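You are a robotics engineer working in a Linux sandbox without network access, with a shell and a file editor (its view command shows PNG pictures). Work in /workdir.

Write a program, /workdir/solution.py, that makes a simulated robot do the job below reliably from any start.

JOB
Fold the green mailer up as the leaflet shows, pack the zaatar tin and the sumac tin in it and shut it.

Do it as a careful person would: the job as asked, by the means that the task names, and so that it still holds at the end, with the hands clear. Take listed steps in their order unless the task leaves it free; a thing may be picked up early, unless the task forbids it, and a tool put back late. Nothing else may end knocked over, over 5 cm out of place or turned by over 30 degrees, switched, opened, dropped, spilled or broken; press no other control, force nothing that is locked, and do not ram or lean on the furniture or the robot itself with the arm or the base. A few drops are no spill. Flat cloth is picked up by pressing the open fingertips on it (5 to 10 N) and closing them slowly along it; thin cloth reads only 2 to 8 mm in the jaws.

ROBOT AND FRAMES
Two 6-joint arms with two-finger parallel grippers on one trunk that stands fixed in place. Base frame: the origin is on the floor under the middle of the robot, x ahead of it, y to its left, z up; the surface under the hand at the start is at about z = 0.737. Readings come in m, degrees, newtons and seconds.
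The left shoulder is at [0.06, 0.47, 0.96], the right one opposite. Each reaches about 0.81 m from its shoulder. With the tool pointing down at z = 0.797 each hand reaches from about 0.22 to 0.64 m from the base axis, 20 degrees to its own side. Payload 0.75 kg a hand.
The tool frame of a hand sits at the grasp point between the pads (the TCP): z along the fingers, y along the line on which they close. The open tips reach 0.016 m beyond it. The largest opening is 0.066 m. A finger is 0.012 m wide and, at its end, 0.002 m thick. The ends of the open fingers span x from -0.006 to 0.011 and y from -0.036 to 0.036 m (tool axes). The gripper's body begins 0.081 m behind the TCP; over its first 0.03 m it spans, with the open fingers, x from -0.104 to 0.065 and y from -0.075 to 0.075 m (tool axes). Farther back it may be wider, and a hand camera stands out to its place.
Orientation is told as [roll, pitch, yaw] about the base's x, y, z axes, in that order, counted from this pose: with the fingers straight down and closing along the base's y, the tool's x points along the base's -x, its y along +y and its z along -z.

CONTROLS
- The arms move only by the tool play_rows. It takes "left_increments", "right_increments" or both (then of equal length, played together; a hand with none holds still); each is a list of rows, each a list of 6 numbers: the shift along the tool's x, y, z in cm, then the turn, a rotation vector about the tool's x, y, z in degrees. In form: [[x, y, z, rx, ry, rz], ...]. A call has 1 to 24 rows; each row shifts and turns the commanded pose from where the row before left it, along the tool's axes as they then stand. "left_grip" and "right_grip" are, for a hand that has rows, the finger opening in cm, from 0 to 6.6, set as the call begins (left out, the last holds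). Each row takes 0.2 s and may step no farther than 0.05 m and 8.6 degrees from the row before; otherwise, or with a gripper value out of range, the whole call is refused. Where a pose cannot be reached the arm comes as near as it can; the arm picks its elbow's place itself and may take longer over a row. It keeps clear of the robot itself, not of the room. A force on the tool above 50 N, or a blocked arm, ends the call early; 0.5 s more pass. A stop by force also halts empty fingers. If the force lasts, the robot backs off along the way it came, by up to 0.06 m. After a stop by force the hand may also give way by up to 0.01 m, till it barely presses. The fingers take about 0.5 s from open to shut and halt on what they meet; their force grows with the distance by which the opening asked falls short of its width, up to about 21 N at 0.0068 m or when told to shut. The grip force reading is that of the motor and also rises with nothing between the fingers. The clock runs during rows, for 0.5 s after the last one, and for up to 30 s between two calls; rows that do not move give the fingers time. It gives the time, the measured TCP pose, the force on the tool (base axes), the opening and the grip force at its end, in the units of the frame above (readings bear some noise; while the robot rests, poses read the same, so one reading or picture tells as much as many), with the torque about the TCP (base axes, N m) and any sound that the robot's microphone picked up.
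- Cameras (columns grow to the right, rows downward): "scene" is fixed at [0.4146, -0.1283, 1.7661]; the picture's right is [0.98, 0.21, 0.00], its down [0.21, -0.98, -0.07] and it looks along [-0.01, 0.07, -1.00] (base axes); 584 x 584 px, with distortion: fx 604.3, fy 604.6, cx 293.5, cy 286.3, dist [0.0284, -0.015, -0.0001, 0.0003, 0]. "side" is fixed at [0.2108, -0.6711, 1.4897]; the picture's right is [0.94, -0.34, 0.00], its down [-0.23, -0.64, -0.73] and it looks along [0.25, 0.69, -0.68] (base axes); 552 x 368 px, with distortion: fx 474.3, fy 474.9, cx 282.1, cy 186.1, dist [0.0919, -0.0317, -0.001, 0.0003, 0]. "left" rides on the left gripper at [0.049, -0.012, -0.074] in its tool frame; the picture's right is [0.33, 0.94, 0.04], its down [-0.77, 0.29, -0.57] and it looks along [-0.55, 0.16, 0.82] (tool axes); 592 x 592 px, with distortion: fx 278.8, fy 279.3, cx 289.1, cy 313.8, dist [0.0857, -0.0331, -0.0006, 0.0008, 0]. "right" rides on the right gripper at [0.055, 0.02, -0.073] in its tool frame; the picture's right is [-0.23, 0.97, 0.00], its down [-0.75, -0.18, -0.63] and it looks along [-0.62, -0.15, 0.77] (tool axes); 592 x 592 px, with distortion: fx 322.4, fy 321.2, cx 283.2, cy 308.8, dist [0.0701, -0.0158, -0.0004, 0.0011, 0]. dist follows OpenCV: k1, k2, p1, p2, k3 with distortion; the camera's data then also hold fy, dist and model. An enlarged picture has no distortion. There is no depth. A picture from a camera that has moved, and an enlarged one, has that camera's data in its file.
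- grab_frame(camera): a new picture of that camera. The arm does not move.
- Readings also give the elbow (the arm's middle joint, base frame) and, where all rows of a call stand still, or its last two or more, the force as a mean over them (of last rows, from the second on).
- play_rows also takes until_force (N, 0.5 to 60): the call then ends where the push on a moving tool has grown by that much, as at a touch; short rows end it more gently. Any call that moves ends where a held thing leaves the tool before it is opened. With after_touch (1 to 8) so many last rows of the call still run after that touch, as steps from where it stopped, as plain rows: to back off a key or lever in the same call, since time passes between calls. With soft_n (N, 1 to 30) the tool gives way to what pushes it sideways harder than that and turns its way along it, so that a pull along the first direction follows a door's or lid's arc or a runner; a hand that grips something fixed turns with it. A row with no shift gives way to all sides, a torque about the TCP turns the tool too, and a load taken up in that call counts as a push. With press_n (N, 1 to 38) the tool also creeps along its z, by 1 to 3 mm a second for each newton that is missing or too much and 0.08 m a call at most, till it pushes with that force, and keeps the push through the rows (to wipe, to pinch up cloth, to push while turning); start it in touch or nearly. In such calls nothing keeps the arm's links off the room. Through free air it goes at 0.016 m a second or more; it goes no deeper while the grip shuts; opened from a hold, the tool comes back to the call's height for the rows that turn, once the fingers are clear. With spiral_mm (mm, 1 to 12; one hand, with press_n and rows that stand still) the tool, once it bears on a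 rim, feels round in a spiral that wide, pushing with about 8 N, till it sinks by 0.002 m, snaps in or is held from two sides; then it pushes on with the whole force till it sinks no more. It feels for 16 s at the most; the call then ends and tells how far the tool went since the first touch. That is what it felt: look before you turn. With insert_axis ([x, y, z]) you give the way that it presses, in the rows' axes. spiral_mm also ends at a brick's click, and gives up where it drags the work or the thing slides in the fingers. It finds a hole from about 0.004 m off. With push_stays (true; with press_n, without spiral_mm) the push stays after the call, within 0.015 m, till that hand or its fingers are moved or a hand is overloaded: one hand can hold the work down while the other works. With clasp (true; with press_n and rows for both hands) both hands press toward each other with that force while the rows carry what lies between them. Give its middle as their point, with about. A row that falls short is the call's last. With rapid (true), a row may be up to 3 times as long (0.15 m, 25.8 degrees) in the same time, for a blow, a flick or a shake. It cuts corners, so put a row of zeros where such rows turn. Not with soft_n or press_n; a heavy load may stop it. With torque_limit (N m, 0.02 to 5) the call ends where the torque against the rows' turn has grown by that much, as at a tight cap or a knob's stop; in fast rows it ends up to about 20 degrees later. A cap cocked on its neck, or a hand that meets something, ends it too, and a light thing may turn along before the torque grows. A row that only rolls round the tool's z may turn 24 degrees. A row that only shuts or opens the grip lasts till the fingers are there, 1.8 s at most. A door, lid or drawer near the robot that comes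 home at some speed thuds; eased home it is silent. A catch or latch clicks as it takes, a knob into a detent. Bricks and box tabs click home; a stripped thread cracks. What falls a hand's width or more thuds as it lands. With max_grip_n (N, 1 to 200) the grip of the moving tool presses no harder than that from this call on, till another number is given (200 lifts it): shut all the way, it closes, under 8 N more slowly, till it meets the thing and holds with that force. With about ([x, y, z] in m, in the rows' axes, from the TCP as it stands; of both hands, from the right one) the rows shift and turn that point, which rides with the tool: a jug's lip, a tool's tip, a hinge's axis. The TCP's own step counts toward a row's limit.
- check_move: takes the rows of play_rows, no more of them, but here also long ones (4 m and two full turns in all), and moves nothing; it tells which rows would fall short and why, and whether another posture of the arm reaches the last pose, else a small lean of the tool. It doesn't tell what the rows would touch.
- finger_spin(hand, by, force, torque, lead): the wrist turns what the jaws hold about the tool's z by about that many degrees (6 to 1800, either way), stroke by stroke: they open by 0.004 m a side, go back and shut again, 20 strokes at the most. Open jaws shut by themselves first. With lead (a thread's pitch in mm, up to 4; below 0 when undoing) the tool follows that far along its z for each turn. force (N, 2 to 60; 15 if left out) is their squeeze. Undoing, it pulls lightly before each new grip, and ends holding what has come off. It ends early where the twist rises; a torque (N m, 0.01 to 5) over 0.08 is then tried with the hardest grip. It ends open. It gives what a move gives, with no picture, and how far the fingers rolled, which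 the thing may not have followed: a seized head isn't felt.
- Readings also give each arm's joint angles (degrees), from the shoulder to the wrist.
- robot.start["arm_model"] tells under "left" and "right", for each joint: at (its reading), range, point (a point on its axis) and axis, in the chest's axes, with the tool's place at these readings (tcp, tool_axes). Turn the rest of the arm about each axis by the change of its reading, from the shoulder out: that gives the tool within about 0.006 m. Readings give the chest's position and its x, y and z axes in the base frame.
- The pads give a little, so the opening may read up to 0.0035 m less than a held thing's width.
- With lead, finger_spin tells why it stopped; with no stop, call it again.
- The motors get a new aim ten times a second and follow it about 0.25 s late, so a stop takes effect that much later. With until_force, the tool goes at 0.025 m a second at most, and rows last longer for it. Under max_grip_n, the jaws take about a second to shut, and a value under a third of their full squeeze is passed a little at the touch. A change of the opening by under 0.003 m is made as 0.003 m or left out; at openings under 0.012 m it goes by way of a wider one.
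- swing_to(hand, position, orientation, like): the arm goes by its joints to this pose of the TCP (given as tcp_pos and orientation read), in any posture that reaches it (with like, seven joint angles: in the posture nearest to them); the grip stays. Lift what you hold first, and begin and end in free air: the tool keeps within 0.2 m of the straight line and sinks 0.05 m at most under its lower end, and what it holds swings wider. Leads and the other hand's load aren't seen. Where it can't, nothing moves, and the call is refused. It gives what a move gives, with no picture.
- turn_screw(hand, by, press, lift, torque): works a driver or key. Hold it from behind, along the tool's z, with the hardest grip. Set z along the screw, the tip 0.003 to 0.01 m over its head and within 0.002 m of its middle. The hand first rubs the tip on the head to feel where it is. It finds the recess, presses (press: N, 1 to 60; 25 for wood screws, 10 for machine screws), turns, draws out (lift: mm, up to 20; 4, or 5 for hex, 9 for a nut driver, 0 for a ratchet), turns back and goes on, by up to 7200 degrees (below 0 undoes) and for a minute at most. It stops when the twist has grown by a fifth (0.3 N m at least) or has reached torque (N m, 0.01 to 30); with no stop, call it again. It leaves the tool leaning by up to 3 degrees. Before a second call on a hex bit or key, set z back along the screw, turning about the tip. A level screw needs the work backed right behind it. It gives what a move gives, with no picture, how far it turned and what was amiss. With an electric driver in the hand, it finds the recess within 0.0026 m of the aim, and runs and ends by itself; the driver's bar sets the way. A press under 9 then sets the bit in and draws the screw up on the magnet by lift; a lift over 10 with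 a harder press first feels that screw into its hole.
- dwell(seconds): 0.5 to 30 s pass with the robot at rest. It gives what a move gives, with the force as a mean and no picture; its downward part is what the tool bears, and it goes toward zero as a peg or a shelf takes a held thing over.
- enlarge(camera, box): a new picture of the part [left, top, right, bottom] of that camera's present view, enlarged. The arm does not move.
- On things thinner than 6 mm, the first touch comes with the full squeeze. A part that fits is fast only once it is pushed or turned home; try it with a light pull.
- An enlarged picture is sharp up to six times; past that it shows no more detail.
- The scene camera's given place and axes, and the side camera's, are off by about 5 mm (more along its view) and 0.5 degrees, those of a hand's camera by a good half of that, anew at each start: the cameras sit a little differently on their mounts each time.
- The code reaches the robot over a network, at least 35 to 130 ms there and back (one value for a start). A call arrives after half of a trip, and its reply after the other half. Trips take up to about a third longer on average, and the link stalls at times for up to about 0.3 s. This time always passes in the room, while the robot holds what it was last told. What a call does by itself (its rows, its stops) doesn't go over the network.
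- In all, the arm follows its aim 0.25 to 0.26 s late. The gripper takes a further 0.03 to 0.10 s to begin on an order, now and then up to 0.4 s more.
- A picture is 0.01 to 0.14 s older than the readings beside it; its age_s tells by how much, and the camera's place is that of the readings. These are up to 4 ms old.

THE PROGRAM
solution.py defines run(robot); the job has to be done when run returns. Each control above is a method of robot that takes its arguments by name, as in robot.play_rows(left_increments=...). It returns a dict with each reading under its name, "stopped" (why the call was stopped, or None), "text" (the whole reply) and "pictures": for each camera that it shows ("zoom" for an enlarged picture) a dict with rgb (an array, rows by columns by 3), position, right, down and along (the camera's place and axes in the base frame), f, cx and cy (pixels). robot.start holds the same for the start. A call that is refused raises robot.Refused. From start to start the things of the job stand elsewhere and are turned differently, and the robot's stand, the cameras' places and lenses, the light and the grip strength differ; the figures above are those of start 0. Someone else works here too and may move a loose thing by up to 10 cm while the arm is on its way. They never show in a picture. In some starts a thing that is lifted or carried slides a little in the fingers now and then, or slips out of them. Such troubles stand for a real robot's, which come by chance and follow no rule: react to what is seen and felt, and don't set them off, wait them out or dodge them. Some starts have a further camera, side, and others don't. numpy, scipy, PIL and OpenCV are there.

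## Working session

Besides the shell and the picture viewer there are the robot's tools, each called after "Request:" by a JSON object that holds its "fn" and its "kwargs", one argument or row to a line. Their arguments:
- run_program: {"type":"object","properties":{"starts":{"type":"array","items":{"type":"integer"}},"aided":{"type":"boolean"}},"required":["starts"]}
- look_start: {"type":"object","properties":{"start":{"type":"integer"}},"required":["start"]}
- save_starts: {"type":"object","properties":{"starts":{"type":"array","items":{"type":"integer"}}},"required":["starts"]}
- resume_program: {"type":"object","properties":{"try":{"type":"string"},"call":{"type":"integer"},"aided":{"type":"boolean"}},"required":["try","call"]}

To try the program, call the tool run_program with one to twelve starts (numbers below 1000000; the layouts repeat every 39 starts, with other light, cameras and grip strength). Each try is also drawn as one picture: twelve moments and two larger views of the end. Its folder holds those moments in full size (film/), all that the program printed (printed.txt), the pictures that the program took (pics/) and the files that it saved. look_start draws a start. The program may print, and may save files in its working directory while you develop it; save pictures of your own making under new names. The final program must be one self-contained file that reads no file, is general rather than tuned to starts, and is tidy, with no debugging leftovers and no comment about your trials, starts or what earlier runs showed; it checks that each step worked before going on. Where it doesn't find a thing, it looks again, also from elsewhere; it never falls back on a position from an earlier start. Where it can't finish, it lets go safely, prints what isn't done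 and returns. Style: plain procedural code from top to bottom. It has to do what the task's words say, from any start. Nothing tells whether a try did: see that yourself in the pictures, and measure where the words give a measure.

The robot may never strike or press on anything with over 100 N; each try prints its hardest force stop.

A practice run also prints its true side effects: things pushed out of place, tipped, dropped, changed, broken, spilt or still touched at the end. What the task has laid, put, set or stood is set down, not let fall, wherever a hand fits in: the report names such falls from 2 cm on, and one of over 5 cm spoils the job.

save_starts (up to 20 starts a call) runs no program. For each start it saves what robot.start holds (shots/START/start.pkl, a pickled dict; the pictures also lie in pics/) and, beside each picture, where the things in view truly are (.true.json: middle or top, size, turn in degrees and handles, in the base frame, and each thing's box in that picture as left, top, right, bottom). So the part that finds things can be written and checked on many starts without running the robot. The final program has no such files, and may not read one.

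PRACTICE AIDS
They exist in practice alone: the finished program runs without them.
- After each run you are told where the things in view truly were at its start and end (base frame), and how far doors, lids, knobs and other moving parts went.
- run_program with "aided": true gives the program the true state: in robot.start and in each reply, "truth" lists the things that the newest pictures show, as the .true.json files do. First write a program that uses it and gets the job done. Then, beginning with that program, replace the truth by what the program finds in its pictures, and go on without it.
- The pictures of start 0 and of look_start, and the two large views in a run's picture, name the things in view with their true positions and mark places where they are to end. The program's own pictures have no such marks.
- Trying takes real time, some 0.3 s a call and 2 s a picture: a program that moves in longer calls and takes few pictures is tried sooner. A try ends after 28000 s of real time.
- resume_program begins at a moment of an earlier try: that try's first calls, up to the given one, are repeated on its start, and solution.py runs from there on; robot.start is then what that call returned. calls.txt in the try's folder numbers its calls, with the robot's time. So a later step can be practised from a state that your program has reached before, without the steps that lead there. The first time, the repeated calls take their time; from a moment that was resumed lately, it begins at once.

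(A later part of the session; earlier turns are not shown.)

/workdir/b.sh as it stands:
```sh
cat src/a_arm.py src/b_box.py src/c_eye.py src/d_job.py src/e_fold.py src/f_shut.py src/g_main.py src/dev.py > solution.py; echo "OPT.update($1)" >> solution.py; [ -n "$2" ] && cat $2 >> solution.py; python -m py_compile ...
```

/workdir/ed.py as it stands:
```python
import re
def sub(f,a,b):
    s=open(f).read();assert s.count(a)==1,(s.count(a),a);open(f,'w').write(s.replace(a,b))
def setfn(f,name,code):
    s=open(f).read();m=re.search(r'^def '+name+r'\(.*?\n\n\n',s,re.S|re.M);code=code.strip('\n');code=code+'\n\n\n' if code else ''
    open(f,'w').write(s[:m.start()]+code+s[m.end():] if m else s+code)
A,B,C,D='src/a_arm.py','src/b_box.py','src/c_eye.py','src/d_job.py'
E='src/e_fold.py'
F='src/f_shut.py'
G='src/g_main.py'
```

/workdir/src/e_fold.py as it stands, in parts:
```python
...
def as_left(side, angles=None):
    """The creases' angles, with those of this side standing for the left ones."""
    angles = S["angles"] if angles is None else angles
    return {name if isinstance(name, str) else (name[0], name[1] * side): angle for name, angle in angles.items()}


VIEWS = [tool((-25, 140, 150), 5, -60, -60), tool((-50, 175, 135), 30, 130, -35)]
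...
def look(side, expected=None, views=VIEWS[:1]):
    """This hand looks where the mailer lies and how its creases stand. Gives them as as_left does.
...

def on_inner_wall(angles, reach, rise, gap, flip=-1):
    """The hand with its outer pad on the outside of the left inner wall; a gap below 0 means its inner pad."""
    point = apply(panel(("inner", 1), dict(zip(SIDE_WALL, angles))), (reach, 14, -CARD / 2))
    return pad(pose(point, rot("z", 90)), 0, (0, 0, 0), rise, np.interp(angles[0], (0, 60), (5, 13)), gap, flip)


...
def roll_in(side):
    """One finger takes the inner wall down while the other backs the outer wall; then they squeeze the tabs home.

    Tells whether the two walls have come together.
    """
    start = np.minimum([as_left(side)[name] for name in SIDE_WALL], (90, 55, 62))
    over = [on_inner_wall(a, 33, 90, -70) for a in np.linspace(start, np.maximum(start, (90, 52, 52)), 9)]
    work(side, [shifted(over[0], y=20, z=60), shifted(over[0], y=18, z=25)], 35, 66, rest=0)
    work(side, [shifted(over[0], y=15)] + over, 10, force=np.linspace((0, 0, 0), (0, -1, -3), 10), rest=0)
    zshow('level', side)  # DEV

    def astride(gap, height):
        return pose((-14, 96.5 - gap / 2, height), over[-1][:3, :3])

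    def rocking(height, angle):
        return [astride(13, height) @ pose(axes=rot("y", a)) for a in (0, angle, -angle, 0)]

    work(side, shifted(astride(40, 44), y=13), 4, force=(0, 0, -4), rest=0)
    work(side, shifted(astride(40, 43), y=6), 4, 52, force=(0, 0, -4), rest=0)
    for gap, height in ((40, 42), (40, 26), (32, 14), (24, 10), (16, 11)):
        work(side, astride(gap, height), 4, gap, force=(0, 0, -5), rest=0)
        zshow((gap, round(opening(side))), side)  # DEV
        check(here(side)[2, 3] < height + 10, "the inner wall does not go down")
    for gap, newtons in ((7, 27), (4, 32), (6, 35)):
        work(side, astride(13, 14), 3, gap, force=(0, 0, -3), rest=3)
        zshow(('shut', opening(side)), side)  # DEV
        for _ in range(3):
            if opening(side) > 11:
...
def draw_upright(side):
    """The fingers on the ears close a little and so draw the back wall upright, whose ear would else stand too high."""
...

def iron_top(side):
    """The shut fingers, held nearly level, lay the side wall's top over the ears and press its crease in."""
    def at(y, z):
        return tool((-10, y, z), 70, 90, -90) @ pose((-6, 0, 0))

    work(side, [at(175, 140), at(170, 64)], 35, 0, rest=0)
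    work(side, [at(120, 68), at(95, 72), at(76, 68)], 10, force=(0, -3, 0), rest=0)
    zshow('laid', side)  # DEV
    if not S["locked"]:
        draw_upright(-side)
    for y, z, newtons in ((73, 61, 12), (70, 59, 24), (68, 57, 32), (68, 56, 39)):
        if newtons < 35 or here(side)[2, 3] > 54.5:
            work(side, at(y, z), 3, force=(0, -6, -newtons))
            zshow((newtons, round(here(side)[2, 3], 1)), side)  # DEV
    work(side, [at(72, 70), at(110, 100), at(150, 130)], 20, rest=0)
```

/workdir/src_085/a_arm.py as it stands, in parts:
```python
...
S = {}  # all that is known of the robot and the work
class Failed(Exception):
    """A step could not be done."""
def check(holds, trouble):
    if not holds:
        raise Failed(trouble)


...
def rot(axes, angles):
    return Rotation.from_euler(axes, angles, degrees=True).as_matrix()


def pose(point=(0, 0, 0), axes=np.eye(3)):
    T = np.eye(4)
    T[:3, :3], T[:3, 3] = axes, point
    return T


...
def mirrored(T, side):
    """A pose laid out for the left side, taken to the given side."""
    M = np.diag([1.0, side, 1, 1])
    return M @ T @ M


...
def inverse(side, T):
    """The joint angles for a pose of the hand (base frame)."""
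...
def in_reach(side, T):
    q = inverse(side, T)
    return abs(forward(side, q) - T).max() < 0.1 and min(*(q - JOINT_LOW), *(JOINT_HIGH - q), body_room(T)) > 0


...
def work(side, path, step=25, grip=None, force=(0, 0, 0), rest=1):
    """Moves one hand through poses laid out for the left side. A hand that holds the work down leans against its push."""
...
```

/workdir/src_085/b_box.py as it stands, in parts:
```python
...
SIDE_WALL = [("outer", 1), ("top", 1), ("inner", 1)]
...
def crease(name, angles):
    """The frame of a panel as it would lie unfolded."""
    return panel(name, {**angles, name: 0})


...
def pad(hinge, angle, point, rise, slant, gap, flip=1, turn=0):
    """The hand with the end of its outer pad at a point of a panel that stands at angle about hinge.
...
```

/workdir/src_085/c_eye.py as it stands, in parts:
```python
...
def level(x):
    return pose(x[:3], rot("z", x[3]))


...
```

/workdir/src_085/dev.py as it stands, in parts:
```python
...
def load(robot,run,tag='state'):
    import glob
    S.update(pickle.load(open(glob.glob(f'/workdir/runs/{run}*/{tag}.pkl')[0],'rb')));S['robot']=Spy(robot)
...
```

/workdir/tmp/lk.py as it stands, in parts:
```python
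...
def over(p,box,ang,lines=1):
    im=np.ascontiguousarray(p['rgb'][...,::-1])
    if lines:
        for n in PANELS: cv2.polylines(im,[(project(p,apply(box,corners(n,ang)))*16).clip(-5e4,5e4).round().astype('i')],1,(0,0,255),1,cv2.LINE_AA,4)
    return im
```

Request:
{"fn": "resume_program", "kwargs": {
  "try": "085_start19",
  "call": 495,
  "aided": true
}}

```text
start 19: the program ran to its end; ended at 691 s after 113 calls; force stops 0; side effects: tin board was pushed out of place; picture: runs/087_start19/film.png
truly, at the start (base frame, m): green mailer middle [0.377, -0.246, 0.743], turned -88.0 degrees; zaatar tin middle [0.357, 0.044, 0.766], turned 69.0 degrees; green mailer inside top [0.381, -0.246, 0.745], turned -88.0 degrees; sumac tin middle [0.46, 0.023, 0.766], turned 129.0 degrees; green mailer right outer wall middle [0.381, -0.367, 0.743], turned to -0.0 degrees (shut 90.0, open 0.0); green mailer right wall top middle [0.382, -0.398, 0.743], turned to 0.0 degrees (shut 90.0, open 0.0); green mailer right inner wall middle [0.384, -0.428, 0.743], turned to 0.0 degrees (shut 90.0, open 0.0); green mailer right back ear middle [0.466, -0.359, 0.743], turned to 0.0 degrees (shut 90.0, open 0.0); green mailer right front ear middle [0.296, -0.365, 0.743], turned to -0.0 degrees (shut 90.0, open 0.0); green mailer back wall middle [0.464, -0.243, 0.743], turned to -0.0 degrees (shut 90.0, open 0.0); green mailer right lid wing middle [0.554, -0.342, 0.743], turned to 0.0 degrees (shut 90.0, open 0.0); green mailer left inner wall middle [0.37, -0.064, 0.743], turned to 0.0 degrees (shut 90.0, open 0.0); green mailer front wall middle [0.291, -0.249, 0.743], turned to 0.0 degrees (shut 90.0, open 0.0); green mailer left wall top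 middle [0.372, -0.094, 0.743], turned to 0.0 degrees (shut 90.0, open 0.0); green mailer left front ear middle [0.288, -0.133, 0.743], turned to -0.0 degrees (shut 90.0, open 0.0); narrow beech board middle [0.433, 0.036, 0.747], turned -88.0 degrees
truly, at the end (base frame, m): green mailer middle [0.383, -0.032, 0.743], turned -91.0 degrees; zaatar tin middle [0.36, 0.286, 0.766], turned 65.0 degrees; green mailer inside top [0.387, -0.033, 0.745], turned -91.0 degrees; sumac tin middle [0.462, 0.259, 0.766], turned 125.0 degrees; green mailer right lid wing middle [0.443, -0.136, 0.857], turned to 1.3 degrees (shut 90.0, open 0.0); green mailer left lid wing middle [0.448, 0.068, 0.857], turned to 0.0 degrees (shut 90.0, open 0.0); green mailer right wall top middle [0.381, -0.123, 0.798], turned to 91.3 degrees (shut 90.0, open 0.0); green mailer right outer wall middle [0.381, -0.126, 0.771], turned to 89.5 degrees (shut 90.0, open 0.0); green mailer right front ear middle [0.348, -0.122, 0.77], turned to 89.5 degrees (shut 90.0, open 0.0); green mailer right inner wall middle [0.381, -0.119, 0.771], turned to 87.9 degrees (shut 90.0, open 0.0); green mailer left front ear middle [0.351, 0.058, 0.77], turned to 90.2 degrees (shut 90.0, open 0.0); green mailer right back ear middle [0.415, -0.123, 0.77], turned to 89.5 degrees (shut 90.0, open 0.0); green mailer left back ear middle [0.419, 0.059, 0.77], turned to 85.6 degrees (shut 90.0, open 0.0); green mailer tuck flap middle [0.448, -0.034, 0.937], turned to -0.0 degrees (shut 90.0, open 0.0); green mailer lid middle [0.446, -0.034, 0.856], turned to -0.1 degrees (shut 90.0, open 0.0); green mailer left wall top middle [0.386, 0.119, 0.744], turned to -0.2 degrees (shut 90.0, open 0.0)
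truly, parts that move: green mailer right outer wall turns from 90 (shut) to 0 (open) degrees: -0 at the start, -0 to 91.9 on the way, 89.5 at the end; green mailer right wall top turns from 90 (shut) to 0 (open) degrees: 0 at the start, -0.2 to 94.1 on the way, 91.3 at the end; green mailer right inner wall turns from 90 (shut) to 0 (open) degrees: 0 at the start, 0 to 109.5 on the way, 87.9 at the end; green mailer right back ear turns from 90 (shut) to 0 (open) degrees: 0 at the start, -1.2 to 168.9 on the way, 89.5 at the end; green mailer right front ear turns from 90 (shut) to 0 (open) degrees: -0 at the start, -0 to 172 on the way, 89.5 at the end; green mailer back wall turns from 90 (shut) to 0 (open) degrees: -0 at the start, -0 to 89.4 on the way, 89.4 at the end; green mailer right lid wing turns from 90 (shut) to 0 (open) degrees: 0 at the start, 0 to 7.9 on the way, 1.3 at the end; green mailer left inner wall turns from 90 (shut) to 0 (open) degrees: 0 at the start, 0 to 0.5 on the way, 0.1 at the end
L21 outerR=42/46 topR=7/1 innerR=34/39 fearR=87/91 wingR=-6? 182
on Le[-4,0,0]F[-6,2,9] box[0,-1,0,0,0] front=89 back=59 bearL=88 outerR=46 topR=1 innerR=39 fearR=91 bearR=88
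drawn Le[0,5,-1]F[6,-1,13]  back=82 fearL=93 bearL=92
pressed Le[0,5,-2]F[5,0,23]  front=90 back=83
L22 front=90 back=83 bearL=87/92 topR=7/1 innerR=35/39 154
laid Re[-2,3,3]F[-4,-3,5] box[0,-3,0,0,0] outerR=90 topR=10 innerR=64 bearR=90
('upright', 6, 17.7) Le[-2,3,-2]F[-1,1,24]  back=89 fearL=91 bearL=92
(12, np.float64(65.0)) Re[-8,3,-2]F[-4,-4,17]  topR=32 innerR=70
(24, np.float64(59.0)) Re[-9,0,-6]F[0,-2,25]  outerR=85 topR=91 innerR=24 bearR=89
(32, np.float64(58.5)) Re[-9,-3,-4]F[4,0,33] box[-1,-3,0,0,0] topR=94 innerR=14
(39, np.float64(58.5)) Re[-9,-3,-3]F[5,3,40]  fearR=89
L23 bearL=88/92 outerR=49? topR=47/52 innerR=50/40 ERR[-2.7 -2.5 -0. ]t0 37
level Re[-1,-2,-1]F[-4,-6,2] box[-2,-3,0,0,0] lid=-0 outerR=79 topR=65 innerR=49
(40, 41) Re[-2,-4,-3]F[-5,-7,4]  outerR=86 topR=67 innerR=61
(40, 38) Re[-1,-3,-3]F[-1,-3,4]  outerR=89 topR=79 innerR=63
(32, 32) Re[-1,-2,-2]F[2,2,3] box[-2,-2,0,0,0] topR=86 innerR=70
(24, 21) Re[0,-1,1]F[-3,-2,16]  outerR=90 topR=81 innerR=83
(16, 19) Re[0,1,0]F[3,5,0]  outerR=89 topR=78 innerR=90
('shut', 8.5) Re[-1,-2,-2]F[5,8,-5] box[-2,-2,1,0,0] fearL=93 bearL=93 topR=71 innerR=110
(16, 0, 8.5, 11) Re[-1,-3,0]F[-6,-10,20] box[-2,-2,0,0,0] topR=72 innerR=108
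(27, 0, 8.5, 11) Re[-1,-3,1]F[-4,-6,28]  outerR=90 topR=74 innerR=106
SOUND {'heard': 'click, click'}
(27, 6, 9.2, 3) Re[-3,-3,-6]F[11,11,5]  topR=81 innerR=100 heard: click, click
up Re[1,0,1]F[0,0,-5] box[-3,-2,0,0,0]
pressed Re[-2,-1,-3]F[3,5,18]  bearL=92 topR=93 innerR=88
L24 bearL=89/92 outerR=85/90 topR=87/91 innerR=103? 38
L25 fearL=89 bearL=86 [-1, -3, 0] 416
```

```bash
cd /workdir && cat > tmp/e.py <<'E'
from ed import *
sub(G,'''    iron_top(side)
    look(side, {outer: 50, top: 46, inner: 45}, VIEWS[::-1])
    S["clicks"], caught = 0, False
    for _ in range(3):
        if not caught:
            together = roll_in(side)
            rest = (90, 90, 90) if S["clicks"] else (50, 50, 60)
            caught = look(side, dict(zip(SIDE_WALL, rest)), VIEWS[::-1])[outer] > 76 and together
    check(caught, "the tabs did not catch")
''','''    if as_left(side)[top] < 30:
        iron_top(side)
        look(side, {outer: 50, top: 46, inner: 45}, VIEWS[::-1])
    elif not S["locked"]:
        draw_upright(-side)
    S["clicks"] = 0
    together = roll_in(side)
    rest = (90, 90, 90) if S["clicks"] else (50, 46, 64)
    check(look(side, dict(zip(SIDE_WALL, rest)), VIEWS[::-1])[outer] > 76 and together, "the tabs did not catch")
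''')
E
PYTHONPATH=. python tmp/e.py; cat > tmp/x1.py <<'E'
_z=zshow
def zshow(tag,g,cam='side'):
    _z(tag,g,cam)
    if tag[0]=='shut' and not S.get('once'): S['once']=1; raise Failed('test')
E
sh b.sh "stop=2,run='085_start36',first=8,last=8,talk=1" tmp/x1.py
```

```text
(no output)
```

Request:
{"fn": "resume_program", "kwargs": {
  "try": "085_start36",
  "call": 493,
  "aided": true
}}

```text
start 36: the program ran to its end; ended at 777 s after 161 calls; force stops 0; side effects: tin board was pushed out of place; parcel right side is still touched; parcel right inner is still touched; parcel left front ear is still touched; parcel left back ear is still touched; picture: runs/088_start36/film.png
truly, at the start (base frame, m): green mailer middle [0.366, -0.146, 0.74], turned -101.0 degrees; zaatar tin middle [0.288, 0.121, 0.762], turned 97.0 degrees; green mailer inside top [0.37, -0.147, 0.742], turned -101.0 degrees; sumac tin middle [0.379, 0.124, 0.762], turned -120.0 degrees; green mailer back wall middle [0.451, -0.163, 0.74], turned to -0.0 degrees (shut 90.0, open 0.0); green mailer right outer wall middle [0.342, -0.265, 0.74], turned to -0.0 degrees (shut 90.0, open 0.0); green mailer right back ear middle [0.427, -0.277, 0.74], turned to 0.0 degrees (shut 90.0, open 0.0); green mailer front wall middle [0.282, -0.129, 0.74], turned to 0.0 degrees (shut 90.0, open 0.0); green mailer right wall top middle [0.336, -0.295, 0.74], turned to 0.0 degrees (shut 90.0, open 0.0); green mailer right front ear middle [0.26, -0.243, 0.74], turned to -0.0 degrees (shut 90.0, open 0.0); green mailer right inner wall middle [0.33, -0.325, 0.74], turned to 0.0 degrees (shut 90.0, open 0.0); green mailer lid middle [0.534, -0.18, 0.74], turned to -0.0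 degrees (shut 90.0, open 0.0); green mailer left outer wall middle [0.39, -0.028, 0.74], turned to -0.0 degrees (shut 90.0, open 0.0); green mailer right lid wing middle [0.515, -0.281, 0.74], turned to 0.0 degrees (shut 90.0, open 0.0); green mailer left back ear middle [0.473, -0.05, 0.74], turned to 0.0 degrees (shut 90.0, open 0.0); green mailer left front ear middle [0.306, -0.016, 0.74], turned to -0.0 degrees (shut 90.0, open 0.0)
truly, at the end (base frame, m): green mailer middle [0.389, -0.009, 0.741], turned -97.0 degrees; zaatar tin middle [0.287, 0.265, 0.762], turned 97.0 degrees; green mailer inside top [0.393, -0.009, 0.743], turned -97.0 degrees; sumac tin middle [0.379, 0.266, 0.762], turned -121.0 degrees; green mailer right front ear middle [0.345, -0.094, 0.768], turned to 89.6 degrees (shut 90.0, open 0.0); green mailer right outer wall middle [0.377, -0.101, 0.77], turned to 90.0 degrees (shut 90.0, open 0.0); green mailer right inner wall middle [0.378, -0.095, 0.772], turned to 111.3 degrees (shut 90.0, open 0.0); green mailer right wall top middle [0.378, -0.097, 0.798], turned to 68.7 degrees (shut 90.0, open 0.0); green mailer left back ear middle [0.432, 0.073, 0.766], turned to 98.0 degrees (shut 90.0, open 0.0); green mailer left front ear middle [0.368, 0.087, 0.766], turned to 84.6 degrees (shut 90.0, open 0.0); green mailer right back ear middle [0.41, -0.102, 0.768], turned to 89.6 degrees (shut 90.0, open 0.0); green mailer left outer wall middle [0.404, 0.111, 0.74], turned to 0.6 degrees (shut 90.0, open 0.0); green mailer left lid wing middle [0.456, 0.087, 0.854], turned to 0.0 degrees (shut 90.0, open 0.0); green mailer left wall top middle [0.408, 0.142, 0.74], turned to -0.2 degrees (shut 90.0, open 0.0); green mailer front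 wall middle [0.331, -0.001, 0.768], turned to 90.7 degrees (shut 90.0, open 0.0); green mailer back wall middle [0.447, -0.016, 0.769], turned to 91.6 degrees (shut 90.0, open 0.0)
truly, parts that move: green mailer back wall turns from 90 (shut) to 0 (open) degrees: -0 at the start, -0 to 92.3 on the way, 91.6 at the end; green mailer right outer wall turns from 90 (shut) to 0 (open) degrees: -0 at the start, -0 to 91.2 on the way, 90 at the end; green mailer right back ear turns from 90 (shut) to 0 (open) degrees: 0 at the start, -1 to 166.3 on the way, 89.6 at the end; green mailer front wall turns from 90 (shut) to 0 (open) degrees: 0 at the start, 0 to 91.2 on the way, 90.7 at the end; green mailer right wall top turns from 90 (shut) to 0 (open) degrees: 0 at the start, -2 to 92.1 on the way, 68.7 at the end; green mailer right front ear turns from 90 (shut) to 0 (open) degrees: -0 at the start, -0 to 172 on the way, 89.6 at the end; green mailer right inner wall turns from 90 (shut) to 0 (open) degrees: 0 at the start, 0 to 111.3 on the way, 111.3 at the end; green mailer lid turns from 90 (shut) to 0 (open) degrees: -0 at the start, -0.3 to 15.5 on the way, 1.3 at the end
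]F[6,-2,26]  front=90 back=86
L24 front=91 back=86 tuck=4? bearL=87/96 topR=7/4 wingR=-7/1 765
laid Re[-2,4,4]F[-4,-3,5] box[1,0,0,0,0] outerR=90 topR=10 innerR=57 bearR=90
('upright', 3, 23.3) Le[-3,6,-2]F[3,3,24] 
(12, np.float64(64.8)) Re[-11,6,-2]F[-5,-5,14]  front=88 topR=16 innerR=85
(24, np.float64(61.3)) Re[-11,4,-3]F[-2,-2,23]  outerR=88 topR=59 innerR=60 bearR=89
(32, np.float64(57.7)) Re[-11,1,-5]F[3,4,29]  outerR=84 topR=92 innerR=17
(39, np.float64(57.6)) Re[-11,1,-4]F[1,0,38]  fearR=90
L25 tuck=5? bearL=89/98 outerR=49? topR=48 innerR=49/42 [1, 3, 0] 434
level Re[-2,2,0]F[-4,-6,2] box[1,-3,0,0,0] bearL=98 outerR=71 topR=64 innerR=53 bearR=87
STOP Le[-3,5,-1]F[-2,2,4] Re[-1,6,-3]F[-2,-4,0]  outerR=76 topR=38 innerR=44 stopped in row 2 (right hand): the held thing left the tool; the commanded pose is now the measured one
(40, 40) Re[0,-4,-3]F[-5,-8,4] box[0,-2,0,0,0] front=86 back=84 fearL=94 bearL=96 outerR=84 topR=27 innerR=29 bearR=89
(40, 41) Re[-1,-5,-1]F[-1,-5,9]  outerR=81 topR=32 innerR=35
(32, 38) Re[0,0,11]F[-7,-7,26]  outerR=83 topR=-2 innerR=68
FAIL t 679.7 the inner wall does not go down lock_side_wall:1587 roll_in:1216
L26 front=52? back=67? outerL=-2 topL=-1 innerL=4/0 fearL=83 bearL=86 outerR=43/50 topR=44/20 innerR=46/42 311
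L27 front=51? back=67? outerR=49 topR=43/20 innerR=20/42 fearR=88 bearR=85 139
L28 topR=43/20 innerR=20/42 [-5, -1, -1] 141
on Le[-3,0,-3]F[-7,4,9] box[2,-2,0,1,0] front=90 back=64 lid=2 fearL=83 bearL=88 outerR=50 topR=20 innerR=42 bearR=87
drawn Le[-2,2,-3]F[8,-2,14]  front=90 back=85 bearL=97
pressed Le[-3,3,-3]F[8,-2,23]  back=87
L29 front=91 back=84 tuck=7? bearL=87/97 topR=43/20 innerR=21/42 wingR=-4/1 508
('upright', 5, 18.3) Le[-2,5,-3]F[6,2,25] box[1,1,0,0,0] back=92 bearL=96 wingR=0
level Re[0,0,0]F[-4,-6,3]  outerR=83 topR=52 innerR=60 bearR=89
(40, 40) Re[-3,-1,-3]F[-4,-7,2] box[2,0,0,0,0] outerR=86 topR=54 innerR=75
(40, 40) Re[-3,0,-3]F[0,2,4]  topR=65 innerR=78
(32, 33) Re[-3,-2,-4]F[-1,2,3]  outerR=88 topR=74 innerR=84
(24, 24) Re[-3,0,-2]F[4,9,-2]  topR=75 innerR=91
STOP Le[-3,4,-2]F[-1,1,4] Re[-3,-3,-2]F[0,0,0] box[1,-1,0,0,0] front=89 back=90 outerR=89 topR=71 innerR=102 stopped in row 2 (right hand): the held thing left the tool; the commanded pose is now the measured one
(16, 15) Re[-3,1,-3]F[6,11,-6]  front=91 back=92 bearL=97 innerR=103
('shut', 8.4) Re[-3,0,-4]F[5,8,-3] box[1,-2,1,0,1] fearL=85 bearL=98 topR=69 innerR=111
FAIL t 776.6 test lock_side_wall:1587 roll_in:1219 zshow:1843
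```

```bash
cd /workdir && cat tmp/dryall.py; cat src/fake.py; cat > tmp/t14.py <<'E'
exec(''.join(open(f'src/{n}.py').read() for n in 'a_arm b_box c_eye d_job e_fold f_shut g_main'.split()))
np.set_printoptions(suppress=True,precision=0,linewidth=200)
for y in (-10,-110):
  for side in (-1,1):
    for a,rise in ((50,35),(50,45),(70,50),(90,65),(90,90)):
        box=level((390,y,742,-2-y/17))
        T=box@mirrored(pad(crease(("outer",1),{}),a,(45,14,-1.5),rise,13,40,-1),side)
        print(y,side,a,rise,inverse(side,T),in_reach(side,T))
E
python tmp/t14.py
```

```text
import sys,warnings;warnings.simplefilter('ignore')
for f in 'a_arm b_box c_eye d_job e_fold f_shut g_main'.split(): exec(open(f'src/{f}.py').read())
import inspect
np.set_printoptions(suppress=True,precision=0,linewidth=200)
def show(*a,**k): pass
zshow=log=show
def check(*a): pass
here=aimed;S['force']={g:np.zeros(3) for g in HAND};S['adrift']=set()
def opening(g): return max(S['gaps'][g],3)
def move(paths,step=25,grip=None,force=None,rest=1,**o):
    S['gaps'].update(grip or {})
    fr=[f.function for f in inspect.stack(0)[1:] if f.function not in('work','<module>','go','pinch','follow','touch_down','lift_off','twist_through','slide')]
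    for g,p in paths.items():
        for T in S['box']@np.reshape(p,(-1,4,4)):
            try: R=reachable(g,T);l=np.linalg.norm(difference(T,R)[3:])
            except Failed: l=99
            S['Q'].setdefault((fr[-1],fr[0],'.LR'[g]),[]).append(np.r_[inverse(g,T),l,body_room(T) if 'body_room' in globals() else 99]);S['aim'][g]=T
def touch_down(poses,n): move(poses);return poses
def look(side,expected=None,views=VIEWS[:1]):
    S['angles'].update(as_left(side,expected or {}))
    for v in views: work(side,v,grip=66)
    return as_left(side)
def find_tin(n): return S['tins'][n]
def hand_picture(g): pass
def ring_middle(p,n): return n
def board_home(): return level((380,-19,750,74))
def go(y,x=305):
    S['board size']=np.array([216,108]);S['clicks']=0
    S.update(box=level((x,y,743,0)),table=742,angles=dict.fromkeys(list(PANELS)[1:],0),locked=[],packed=[],aim={},gaps={1:66,-1:66},Q={},tins=dict(zaatar=np.array([330,300,780.]),sumac=np.array([420,300,780.])))
    for g in HAND: S['aim'][g]=mirrored(tool((330,380,960),0,0,-30),g)
    for _,f,*a in STEPS[2:17]: f(*a)
    for k,Q in S['Q'].items():
        Q=np.array(Q);w=[]
        if abs(Q[:,5]).max()>160: w.append(('q6',(Q[:,5]%360).min().round(),(Q[:,5]%360).max().round()))
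        if abs(Q[:,3]).max()>120: w.append(('q4',Q[:,3].min().round(),Q[:,3].max().round()))
        if Q[:,6].max()>0.5: w.append(('lean',Q[:,6].max().round(),Q[Q[:,6].argmax(),:6].round().tolist()))
        if Q[:,7].min()<20: w.append(('body',Q[:,7].min().round()))
        if w: print(y,*k,str(w).replace('np.float64',''))
for y in map(int,sys.argv[1:]): go(y)
exec(open('src/dry.py').read())
for f in ('e_fold','f_shut'): exec(open(f'src/{f}.py').read())
import inspect
S.update(aim={},gaps={1:66,-1:66},angles={},skip=(),log=[],lim=8)
for g in HAND: S['aim'][g]=mirrored(tool((330,380,960),0,0,-30),g)
here=aimed;S['force']={g:np.zeros(3) for g in HAND};S['adrift']=set()
def show(*a,**k): pass
def opening(g): return max(S['gaps'][g],3)
def move(paths,step=25,grip=None,force=None,rest=1,**o):
    paths={g:S['box']@np.reshape(p,(-1,4,4)) for g,p in paths.items()};S['gaps'].update(grip or {});W={}
    for i in range(max(map(len,paths.values()))):
        ways={g:difference(S['aim'][g],paths[g][i]) for g in paths};A=dict(S['aim'])
        n=1+int(max(max(np.linalg.norm(w[:3])/15,np.linalg.norm(w[3:])/10) for w in ways.values()))
        for k in range(1,n+1):
            for g in paths:
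                S['aim'][g]=between(g,A[g],paths[g][i],k/n);q=inverse(g,S['aim'][g])
                if not in_reach(g,S['aim'][g]) or q[1]>66 or q[4]<14: W['.LR'[g]+('near' if in_reach(g,S['aim'][g]) else 'REACH')]=(0,q.round().astype(int).tolist(),i)
            for key,v in clear({g:aimed(g) for g in HAND},S['gaps'],S['angles'],30,S['skip']).items():
                if (key[0] in ['.LR'[g] for g in paths] or 'hand' in key) and v[0]<(30 if key[2:] in('hand','plat') else S['lim']) and v[0]<W.get(key,(99,))[0]: W[key]=v+(i,)
    S['log'].append(({g:aimed(g) for g in HAND},dict(S['gaps']),dict(S['angles'])))
    fr=[f for f in inspect.stack()[1:] if f.function not in('work','<module>')]
    if W and str(W)!=S.get('lw'): print(len(S['log'])-1,fr[0].function if fr else '',*[f'{k}={v}'.replace(' ','').replace("'",'') for k,v in W.items()])
    S['lw']=str(W)
def touch_down(poses,n): move(poses);return poses
def pics(idx,az=-150,el=25,out='tmp/m.png'):
    ims=[draw(*S['log'][i],az,el,320,.75) for i in idx];ims+=[ims[0]*0]*(-len(ims)%4 if len(ims)>4 else 0)
    cv2.imwrite(out,np.vstack([np.hstack(ims[i:i+4]) for i in range(0,len(ims),4)]))
-10 -1 50 35 [ 35.  30. 128. 128.  40. 102.] True
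-10 -1 50 45 [ 38.  27. 125. 119.  26. 112.] True
-10 -1 70 50 [ 42.  25. 121. 104.  18. 129.] True
-10 -1 90 65 [  49.   27.  110.   18.   17. -143.] True
-10 -1 90 90 [  56.   36.   90.  -15.   49. -114.] True
-10 1 50 35 [ -36.   32.  123. -122.   39. -106.] True
-10 1 50 45 [ -39.   29.  120. -111.   26. -119.] True
-10 1 70 50 [ -43.   27.  116.  -95.   19. -137.] True
-10 1 90 65 [-49.  29. 105. -19.  20. 146.] True
-10 1 90 90 [-57.  38.  85.  14.  50. 117.] True
-110 -1 50 35 [ 14.  29. 132. 101.  50. 104.] True
-110 -1 50 45 [ 19.  24. 131.  96.  38. 112.] True
-110 -1 70 50 [ 24.  21. 130.  90.  31. 122.] True
-110 -1 90 65 [ 34.  19. 123.  48.  19. 169.] True
-110 -1 90 90 [  46.   24.  111.  -15.   36. -127.] True
-110 1 50 35 [ -51.   37.  111. -144.   27. -103.] True
-110 1 50 45 [ -53.   35.  106. -123.   12. -124.] True
-110 1 70 50 [-55.  35. 100. -63.   8. 176.] False
-110 1 90 65 [-59.  40.  83.   2.  29. 112.] True
-110 1 90 90 [-63.  57.  49.  13.  70. 109.] True
```

```bash
cd /workdir && cat > tmp/e.py <<'E'
from ed import *
s=open(E).read()
a=s.index("    start = np.minimum([as_left(side)[name] for name in SIDE_WALL], (90, 55, 62))")
b=s.index("    for gap, height in ((40, 42), (40, 26)")
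s=s[:a]+'''    def over(y, z):
        return pad(pose((-14, y, z), rot("z", 90)), 0, (0, 0, 0), 78, 13, -48, -1)

    def astride(gap, height):
        return pad(pose((-14, 96.5, height), rot("z", 90)), 0, (0, 0, 0), 90, 13, gap, -1)

    def rocking(height, angle):
        return [astride(13, height) @ pose(axes=rot("y", a)) for a in (0, angle, -angle, 0)]

    low = np.interp(sum(as_left(side)[name] for name in SIDE_WALL[1:]), (100, 112), (60, 56))
    work(side, [over(120, 135), over(110, 100)], 35, 44, rest=0)
    work(side, [over(106, 74), over(98, low + 1), over(78, low - 2), over(54, 53)], 7,
         force=np.linspace((0, 0, -1), (0, -3, -2), 4), rest=0)
    zshow('level', side)  # DEV
'''+s[b:]
open(E,'w').write(s)
sub(E,'''def on_inner_wall(angles, reach, rise, gap, flip=-1):
    """The hand with its outer pad on the outside of the left inner wall; a gap below 0 means its inner pad."""
''','''def on_inner_wall(angles, reach, rise, gap, flip=-1):
    """The hand with its outer pad on the outside of the left inner wall."""
''')
E
PYTHONPATH=. python tmp/e.py; python tmp/dryall.py -15 -110 | grep -i roll; python - <<'E'
import json,glob
ys=[]
for s in range(39):
    for f in glob.glob(f'/workdir/shots/{s}/pics/*scene*.true.json'):
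        T=json.load(open(f));T=T if isinstance(T,list) else T.get('things',T)
        ys+=[(round(t['centre'][1]*1000),s) for t in T if t['name']=='green mailer']
print(sorted(ys))
E
sh b.sh "stop=2,run='085_start36',first=8,last=8,talk=1" tmp/x1.py
```

```text
[(-340, 33), (-294, 22), (-273, 13), (-273, 30), (-265, 28), (-263, 29), (-259, 23), (-259, 31), (-253, 34), (-246, 19), (-244, 9), (-231, 14), (-230, 38), (-228, 10), (-220, 37), (-214, 35), (-210, 12), (-193, 6), (-183, 26), (-174, 18), (-166, 16), (-164, 7), (-161, 8), (-160, 4), (-146, 0), (-146, 36), (-141, 25), (-140, 5), (-135, 3), (-129, 21), (-118, 1), (-102, 11), (-96, 15), (-83, 2), (-73, 20), (-71, 32), (-68, 27), (-36, 24), (20, 17)]
```

Request:
{"fn": "resume_program", "kwargs": {
  "try": "085_start36",
  "call": 493,
  "aided": true
}}

```text
start 36: the program ran to its end; ended at 808 s after 183 calls; force stops 0; side effects: tin board was pushed out of place; picture: runs/089_start36/film.png
truly, at the start (base frame, m): green mailer middle [0.366, -0.146, 0.74], turned -101.0 degrees; zaatar tin middle [0.288, 0.121, 0.762], turned 97.0 degrees; green mailer inside top [0.37, -0.147, 0.742], turned -101.0 degrees; sumac tin middle [0.379, 0.124, 0.762], turned -120.0 degrees; green mailer back wall middle [0.451, -0.163, 0.74], turned to -0.0 degrees (shut 90.0, open 0.0); green mailer right outer wall middle [0.342, -0.265, 0.74], turned to -0.0 degrees (shut 90.0, open 0.0); green mailer right back ear middle [0.427, -0.277, 0.74], turned to 0.0 degrees (shut 90.0, open 0.0); green mailer front wall middle [0.282, -0.129, 0.74], turned to 0.0 degrees (shut 90.0, open 0.0); green mailer right wall top middle [0.336, -0.295, 0.74], turned to 0.0 degrees (shut 90.0, open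 0.0); green mailer right front ear middle [0.26, -0.243, 0.74], turned to -0.0 degrees (shut 90.0, open 0.0); green mailer right inner wall middle [0.33, -0.325, 0.74], turned to 0.0 degrees (shut 90.0, open 0.0); green mailer lid middle [0.534, -0.18, 0.74], turned to -0.0 degrees (shut 90.0, open 0.0); green mailer left outer wall middle [0.39, -0.028, 0.74], turned to -0.0 degrees (shut 90.0, open 0.0); green mailer right lid wing middle [0.515, -0.281, 0.74], turned to 0.0 degrees (shut 90.0, open 0.0); green mailer left back ear middle [0.473, -0.05, 0.74], turned to 0.0 degrees (shut 90.0, open 0.0); green mailer left front ear middle [0.306, -0.016, 0.74], turned to -0.0 degrees (shut 90.0, open 0.0)
truly, at the end (base frame, m): green mailer middle [0.391, -0.011, 0.74], turned -98.0 degrees; zaatar tin middle [0.287, 0.265, 0.762], turned 97.0 degrees; green mailer inside top [0.395, -0.011, 0.742], turned -98.0 degrees; sumac tin middle [0.379, 0.266, 0.762], turned -121.0 degrees; green mailer right lid wing middle [0.436, -0.12, 0.854], turned to 1.3 degrees (shut 90.0, open 0.0); green mailer left lid wing middle [0.466, 0.082, 0.854], turned to -0.0 degrees (shut 90.0, open 0.0); green mailer right wall top middle [0.378, -0.1, 0.795], turned to 87.6 degrees (shut 90.0, open 0.0); green mailer right outer wall middle [0.377, -0.103, 0.768], turned to 89.5 degrees (shut 90.0, open 0.0); green mailer left front ear middle [0.371, 0.087, 0.767], turned to 81.0 degrees (shut 90.0, open 0.0); green mailer right front ear middle [0.344, -0.095, 0.767], turned to 89.5 degrees (shut 90.0, open 0.0); green mailer right inner wall middle [0.378, -0.096, 0.769], turned to 91.6 degrees (shut 90.0, open 0.0); green mailer right back ear middle [0.411, -0.105, 0.767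], turned to 89.5 degrees (shut 90.0, open 0.0); green mailer left back ear middle [0.438, 0.075, 0.767], turned to 86.3 degrees (shut 90.0, open 0.0); green mailer tuck flap middle [0.452, -0.02, 0.934], turned to -0.0 degrees (shut 90.0, open 0.0); green mailer lid middle [0.451, -0.019, 0.853], turned to 1.7 degrees (shut 90.0, open 0.0); green mailer left wall top middle [0.413, 0.14, 0.741], turned to -0.3 degrees (shut 90.0, open 0.0)
truly, parts that move: green mailer back wall turns from 90 (shut) to 0 (open) degrees: -0 at the start, -0 to 89.8 on the way, 88.1 at the end; green mailer right outer wall turns from 90 (shut) to 0 (open) degrees: -0 at the start, -0 to 90.5 on the way, 89.5 at the end; green mailer right back ear turns from 90 (shut) to 0 (open) degrees: 0 at the start, 0 to 90.2 on the way, 89.5 at the end; green mailer front wall turns from 90 (shut) to 0 (open) degrees: 0 at the start, 0 to 91.4 on the way, 88.6 at the end; green mailer right wall top turns from 90 (shut) to 0 (open) degrees: 0 at the start, 0 to 91.5 on the way, 87.6 at the end; green mailer right front ear turns from 90 (shut) to 0 (open) degrees: -0 at the start, -0 to 92.2 on the way, 89.5 at the end; green mailer right inner wall turns from 90 (shut) to 0 (open) degrees: 0 at the start, 0 to 110.9 on the way, 91.6 at the end; green mailer lid turns from 90 (shut) to 0 (open) degrees: -0 at the start, -0 to 1.9 on the way, 1.7 at the end
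6/2 bearL=87/96 topR=7/4 820
laid Re[-2,5,4]F[-4,-4,5]  outerR=90 topR=10 innerR=59 bearR=90
('upright', 4, 23.5) Le[-2,5,-2]F[0,1,25]  back=89 fearL=90 bearL=95
(12, np.float64(64.8)) Re[-10,6,-2]F[-6,-5,12]  front=87 topR=17 innerR=84
(24, np.float64(60.3)) Re[-11,4,-4]F[-2,-2,22]  outerR=86 topR=68 innerR=49
(32, np.float64(57.3)) Re[-11,0,-5]F[1,2,30]  outerR=84 topR=91 innerR=19 fearR=89 bearR=89
(39, np.float64(57.2)) Re[-11,0,-4]F[2,1,39]  innerR=18
L25 front=86 bearL=88/95 outerR=49? topR=47 innerR=50/43 463
level Re[0,1,1]F[-5,-6,3] box[0,-3,0,0,0] outerR=88 topR=56 innerR=49
(40, 40) Re[-1,-1,-2]F[-5,-6,2]  topR=69 innerR=57 fearR=90
(40, 40) Re[-1,-1,-2]F[0,1,4]  topR=77 innerR=64
(32, 32) Re[-2,-1,-3]F[-1,-3,2] box[0,-2,0,0,0] bearL=96 topR=84 innerR=73
(24, 23) Re[-1,1,-1]F[3,6,0]  topR=87 innerR=78
(16, 16) Re[-1,-2,-3]F[5,8,-5] box[0,0,0,1,0] fearL=93 bearL=99 outerR=90 topR=69 innerR=109
('shut', 8.6) Re[-4,0,-1]F[6,9,-8] box[-1,-2,2,0,1] outerL=1
FAIL t 679.8 test lock_side_wall:1587 roll_in:1219 zshow:1843
L26 front=53 back=66? outerL=-2 topL=1 innerL=3 fearL=80 bearL=86 innerR=52/59 [1, 0, -3] 240
L27 front=53? back=66? outerR=49 topR=47 innerR=58 fearR=88 bearR=89 127
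L28 [1, -3, -1] 123
on Le[-4,1,-3]F[-7,2,8] box[2,0,0,1,0] front=89 back=65 outerL=0 fearL=81 bearL=86 outerR=49 topR=47 innerR=59 fearR=89 bearR=87
drawn Le[-2,6,-2]F[7,0,15]  front=90 back=85 bearL=92
pressed Le[-3,6,-4]F[5,0,29]  back=86
L29 front=91 back=84 tuck=7? bearL=87/92 ERR[ 2.2  2.5 -0.3]t0 421
('upright', 5, 23.099999999999998) Le[-1,8,-2]F[3,4,28] box[3,1,0,0,0] front=88 back=88 lid=2 fearL=80 bearL=91
level Re[0,4,2]F[-3,-7,2]  outerR=87 topR=50 innerR=61 fearR=92 bearR=89
(40, 40) Re[0,-1,-3]F[-4,-7,3]  outerR=84 topR=59 innerR=70
(40, 40) Re[-2,0,-3]F[0,2,4]  outerR=86 topR=62 innerR=81 fearR=89
(32, 32) Re[-2,-1,-3]F[0,1,3]  fearL=81 bearL=92 outerR=88 topR=72 innerR=88
(24, 24) Re[-2,1,-2]F[4,7,-3]  topR=74 innerR=93
(16, 15) Re[-3,3,-2]F[7,10,-6] box[2,1,0,0,0] outerR=89 topR=71 innerR=103
('shut', 8.4) Re[-3,2,-3]F[8,11,-8] box[2,0,1,0,1] topR=69 innerR=111
(16, 0, 8.4, 8) Re[-5,1,-2]F[-2,-1,17] box[1,0,0,0,0]
(27, 0, 8.4, 7) Re[-5,1,0]F[-7,-8,27]  topR=78 innerR=102
SOUND {'heard': 'click, click'}
(27, 6, 8.4, 4) Re[-5,1,-2]F[6,8,10]  topR=80 innerR=100 heard: click, click
up Re[1,1,2]F[0,1,-4] box[-1,-2,0,0,0] bearL=93
pressed Re[-1,0,-1]F[2,-2,21]  topR=89 innerR=92
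L30 tuck=6? bearL=88/93 outerR=90 topR=90 innerR=101? 529
L31 fearL=79 bearL=86 169
```

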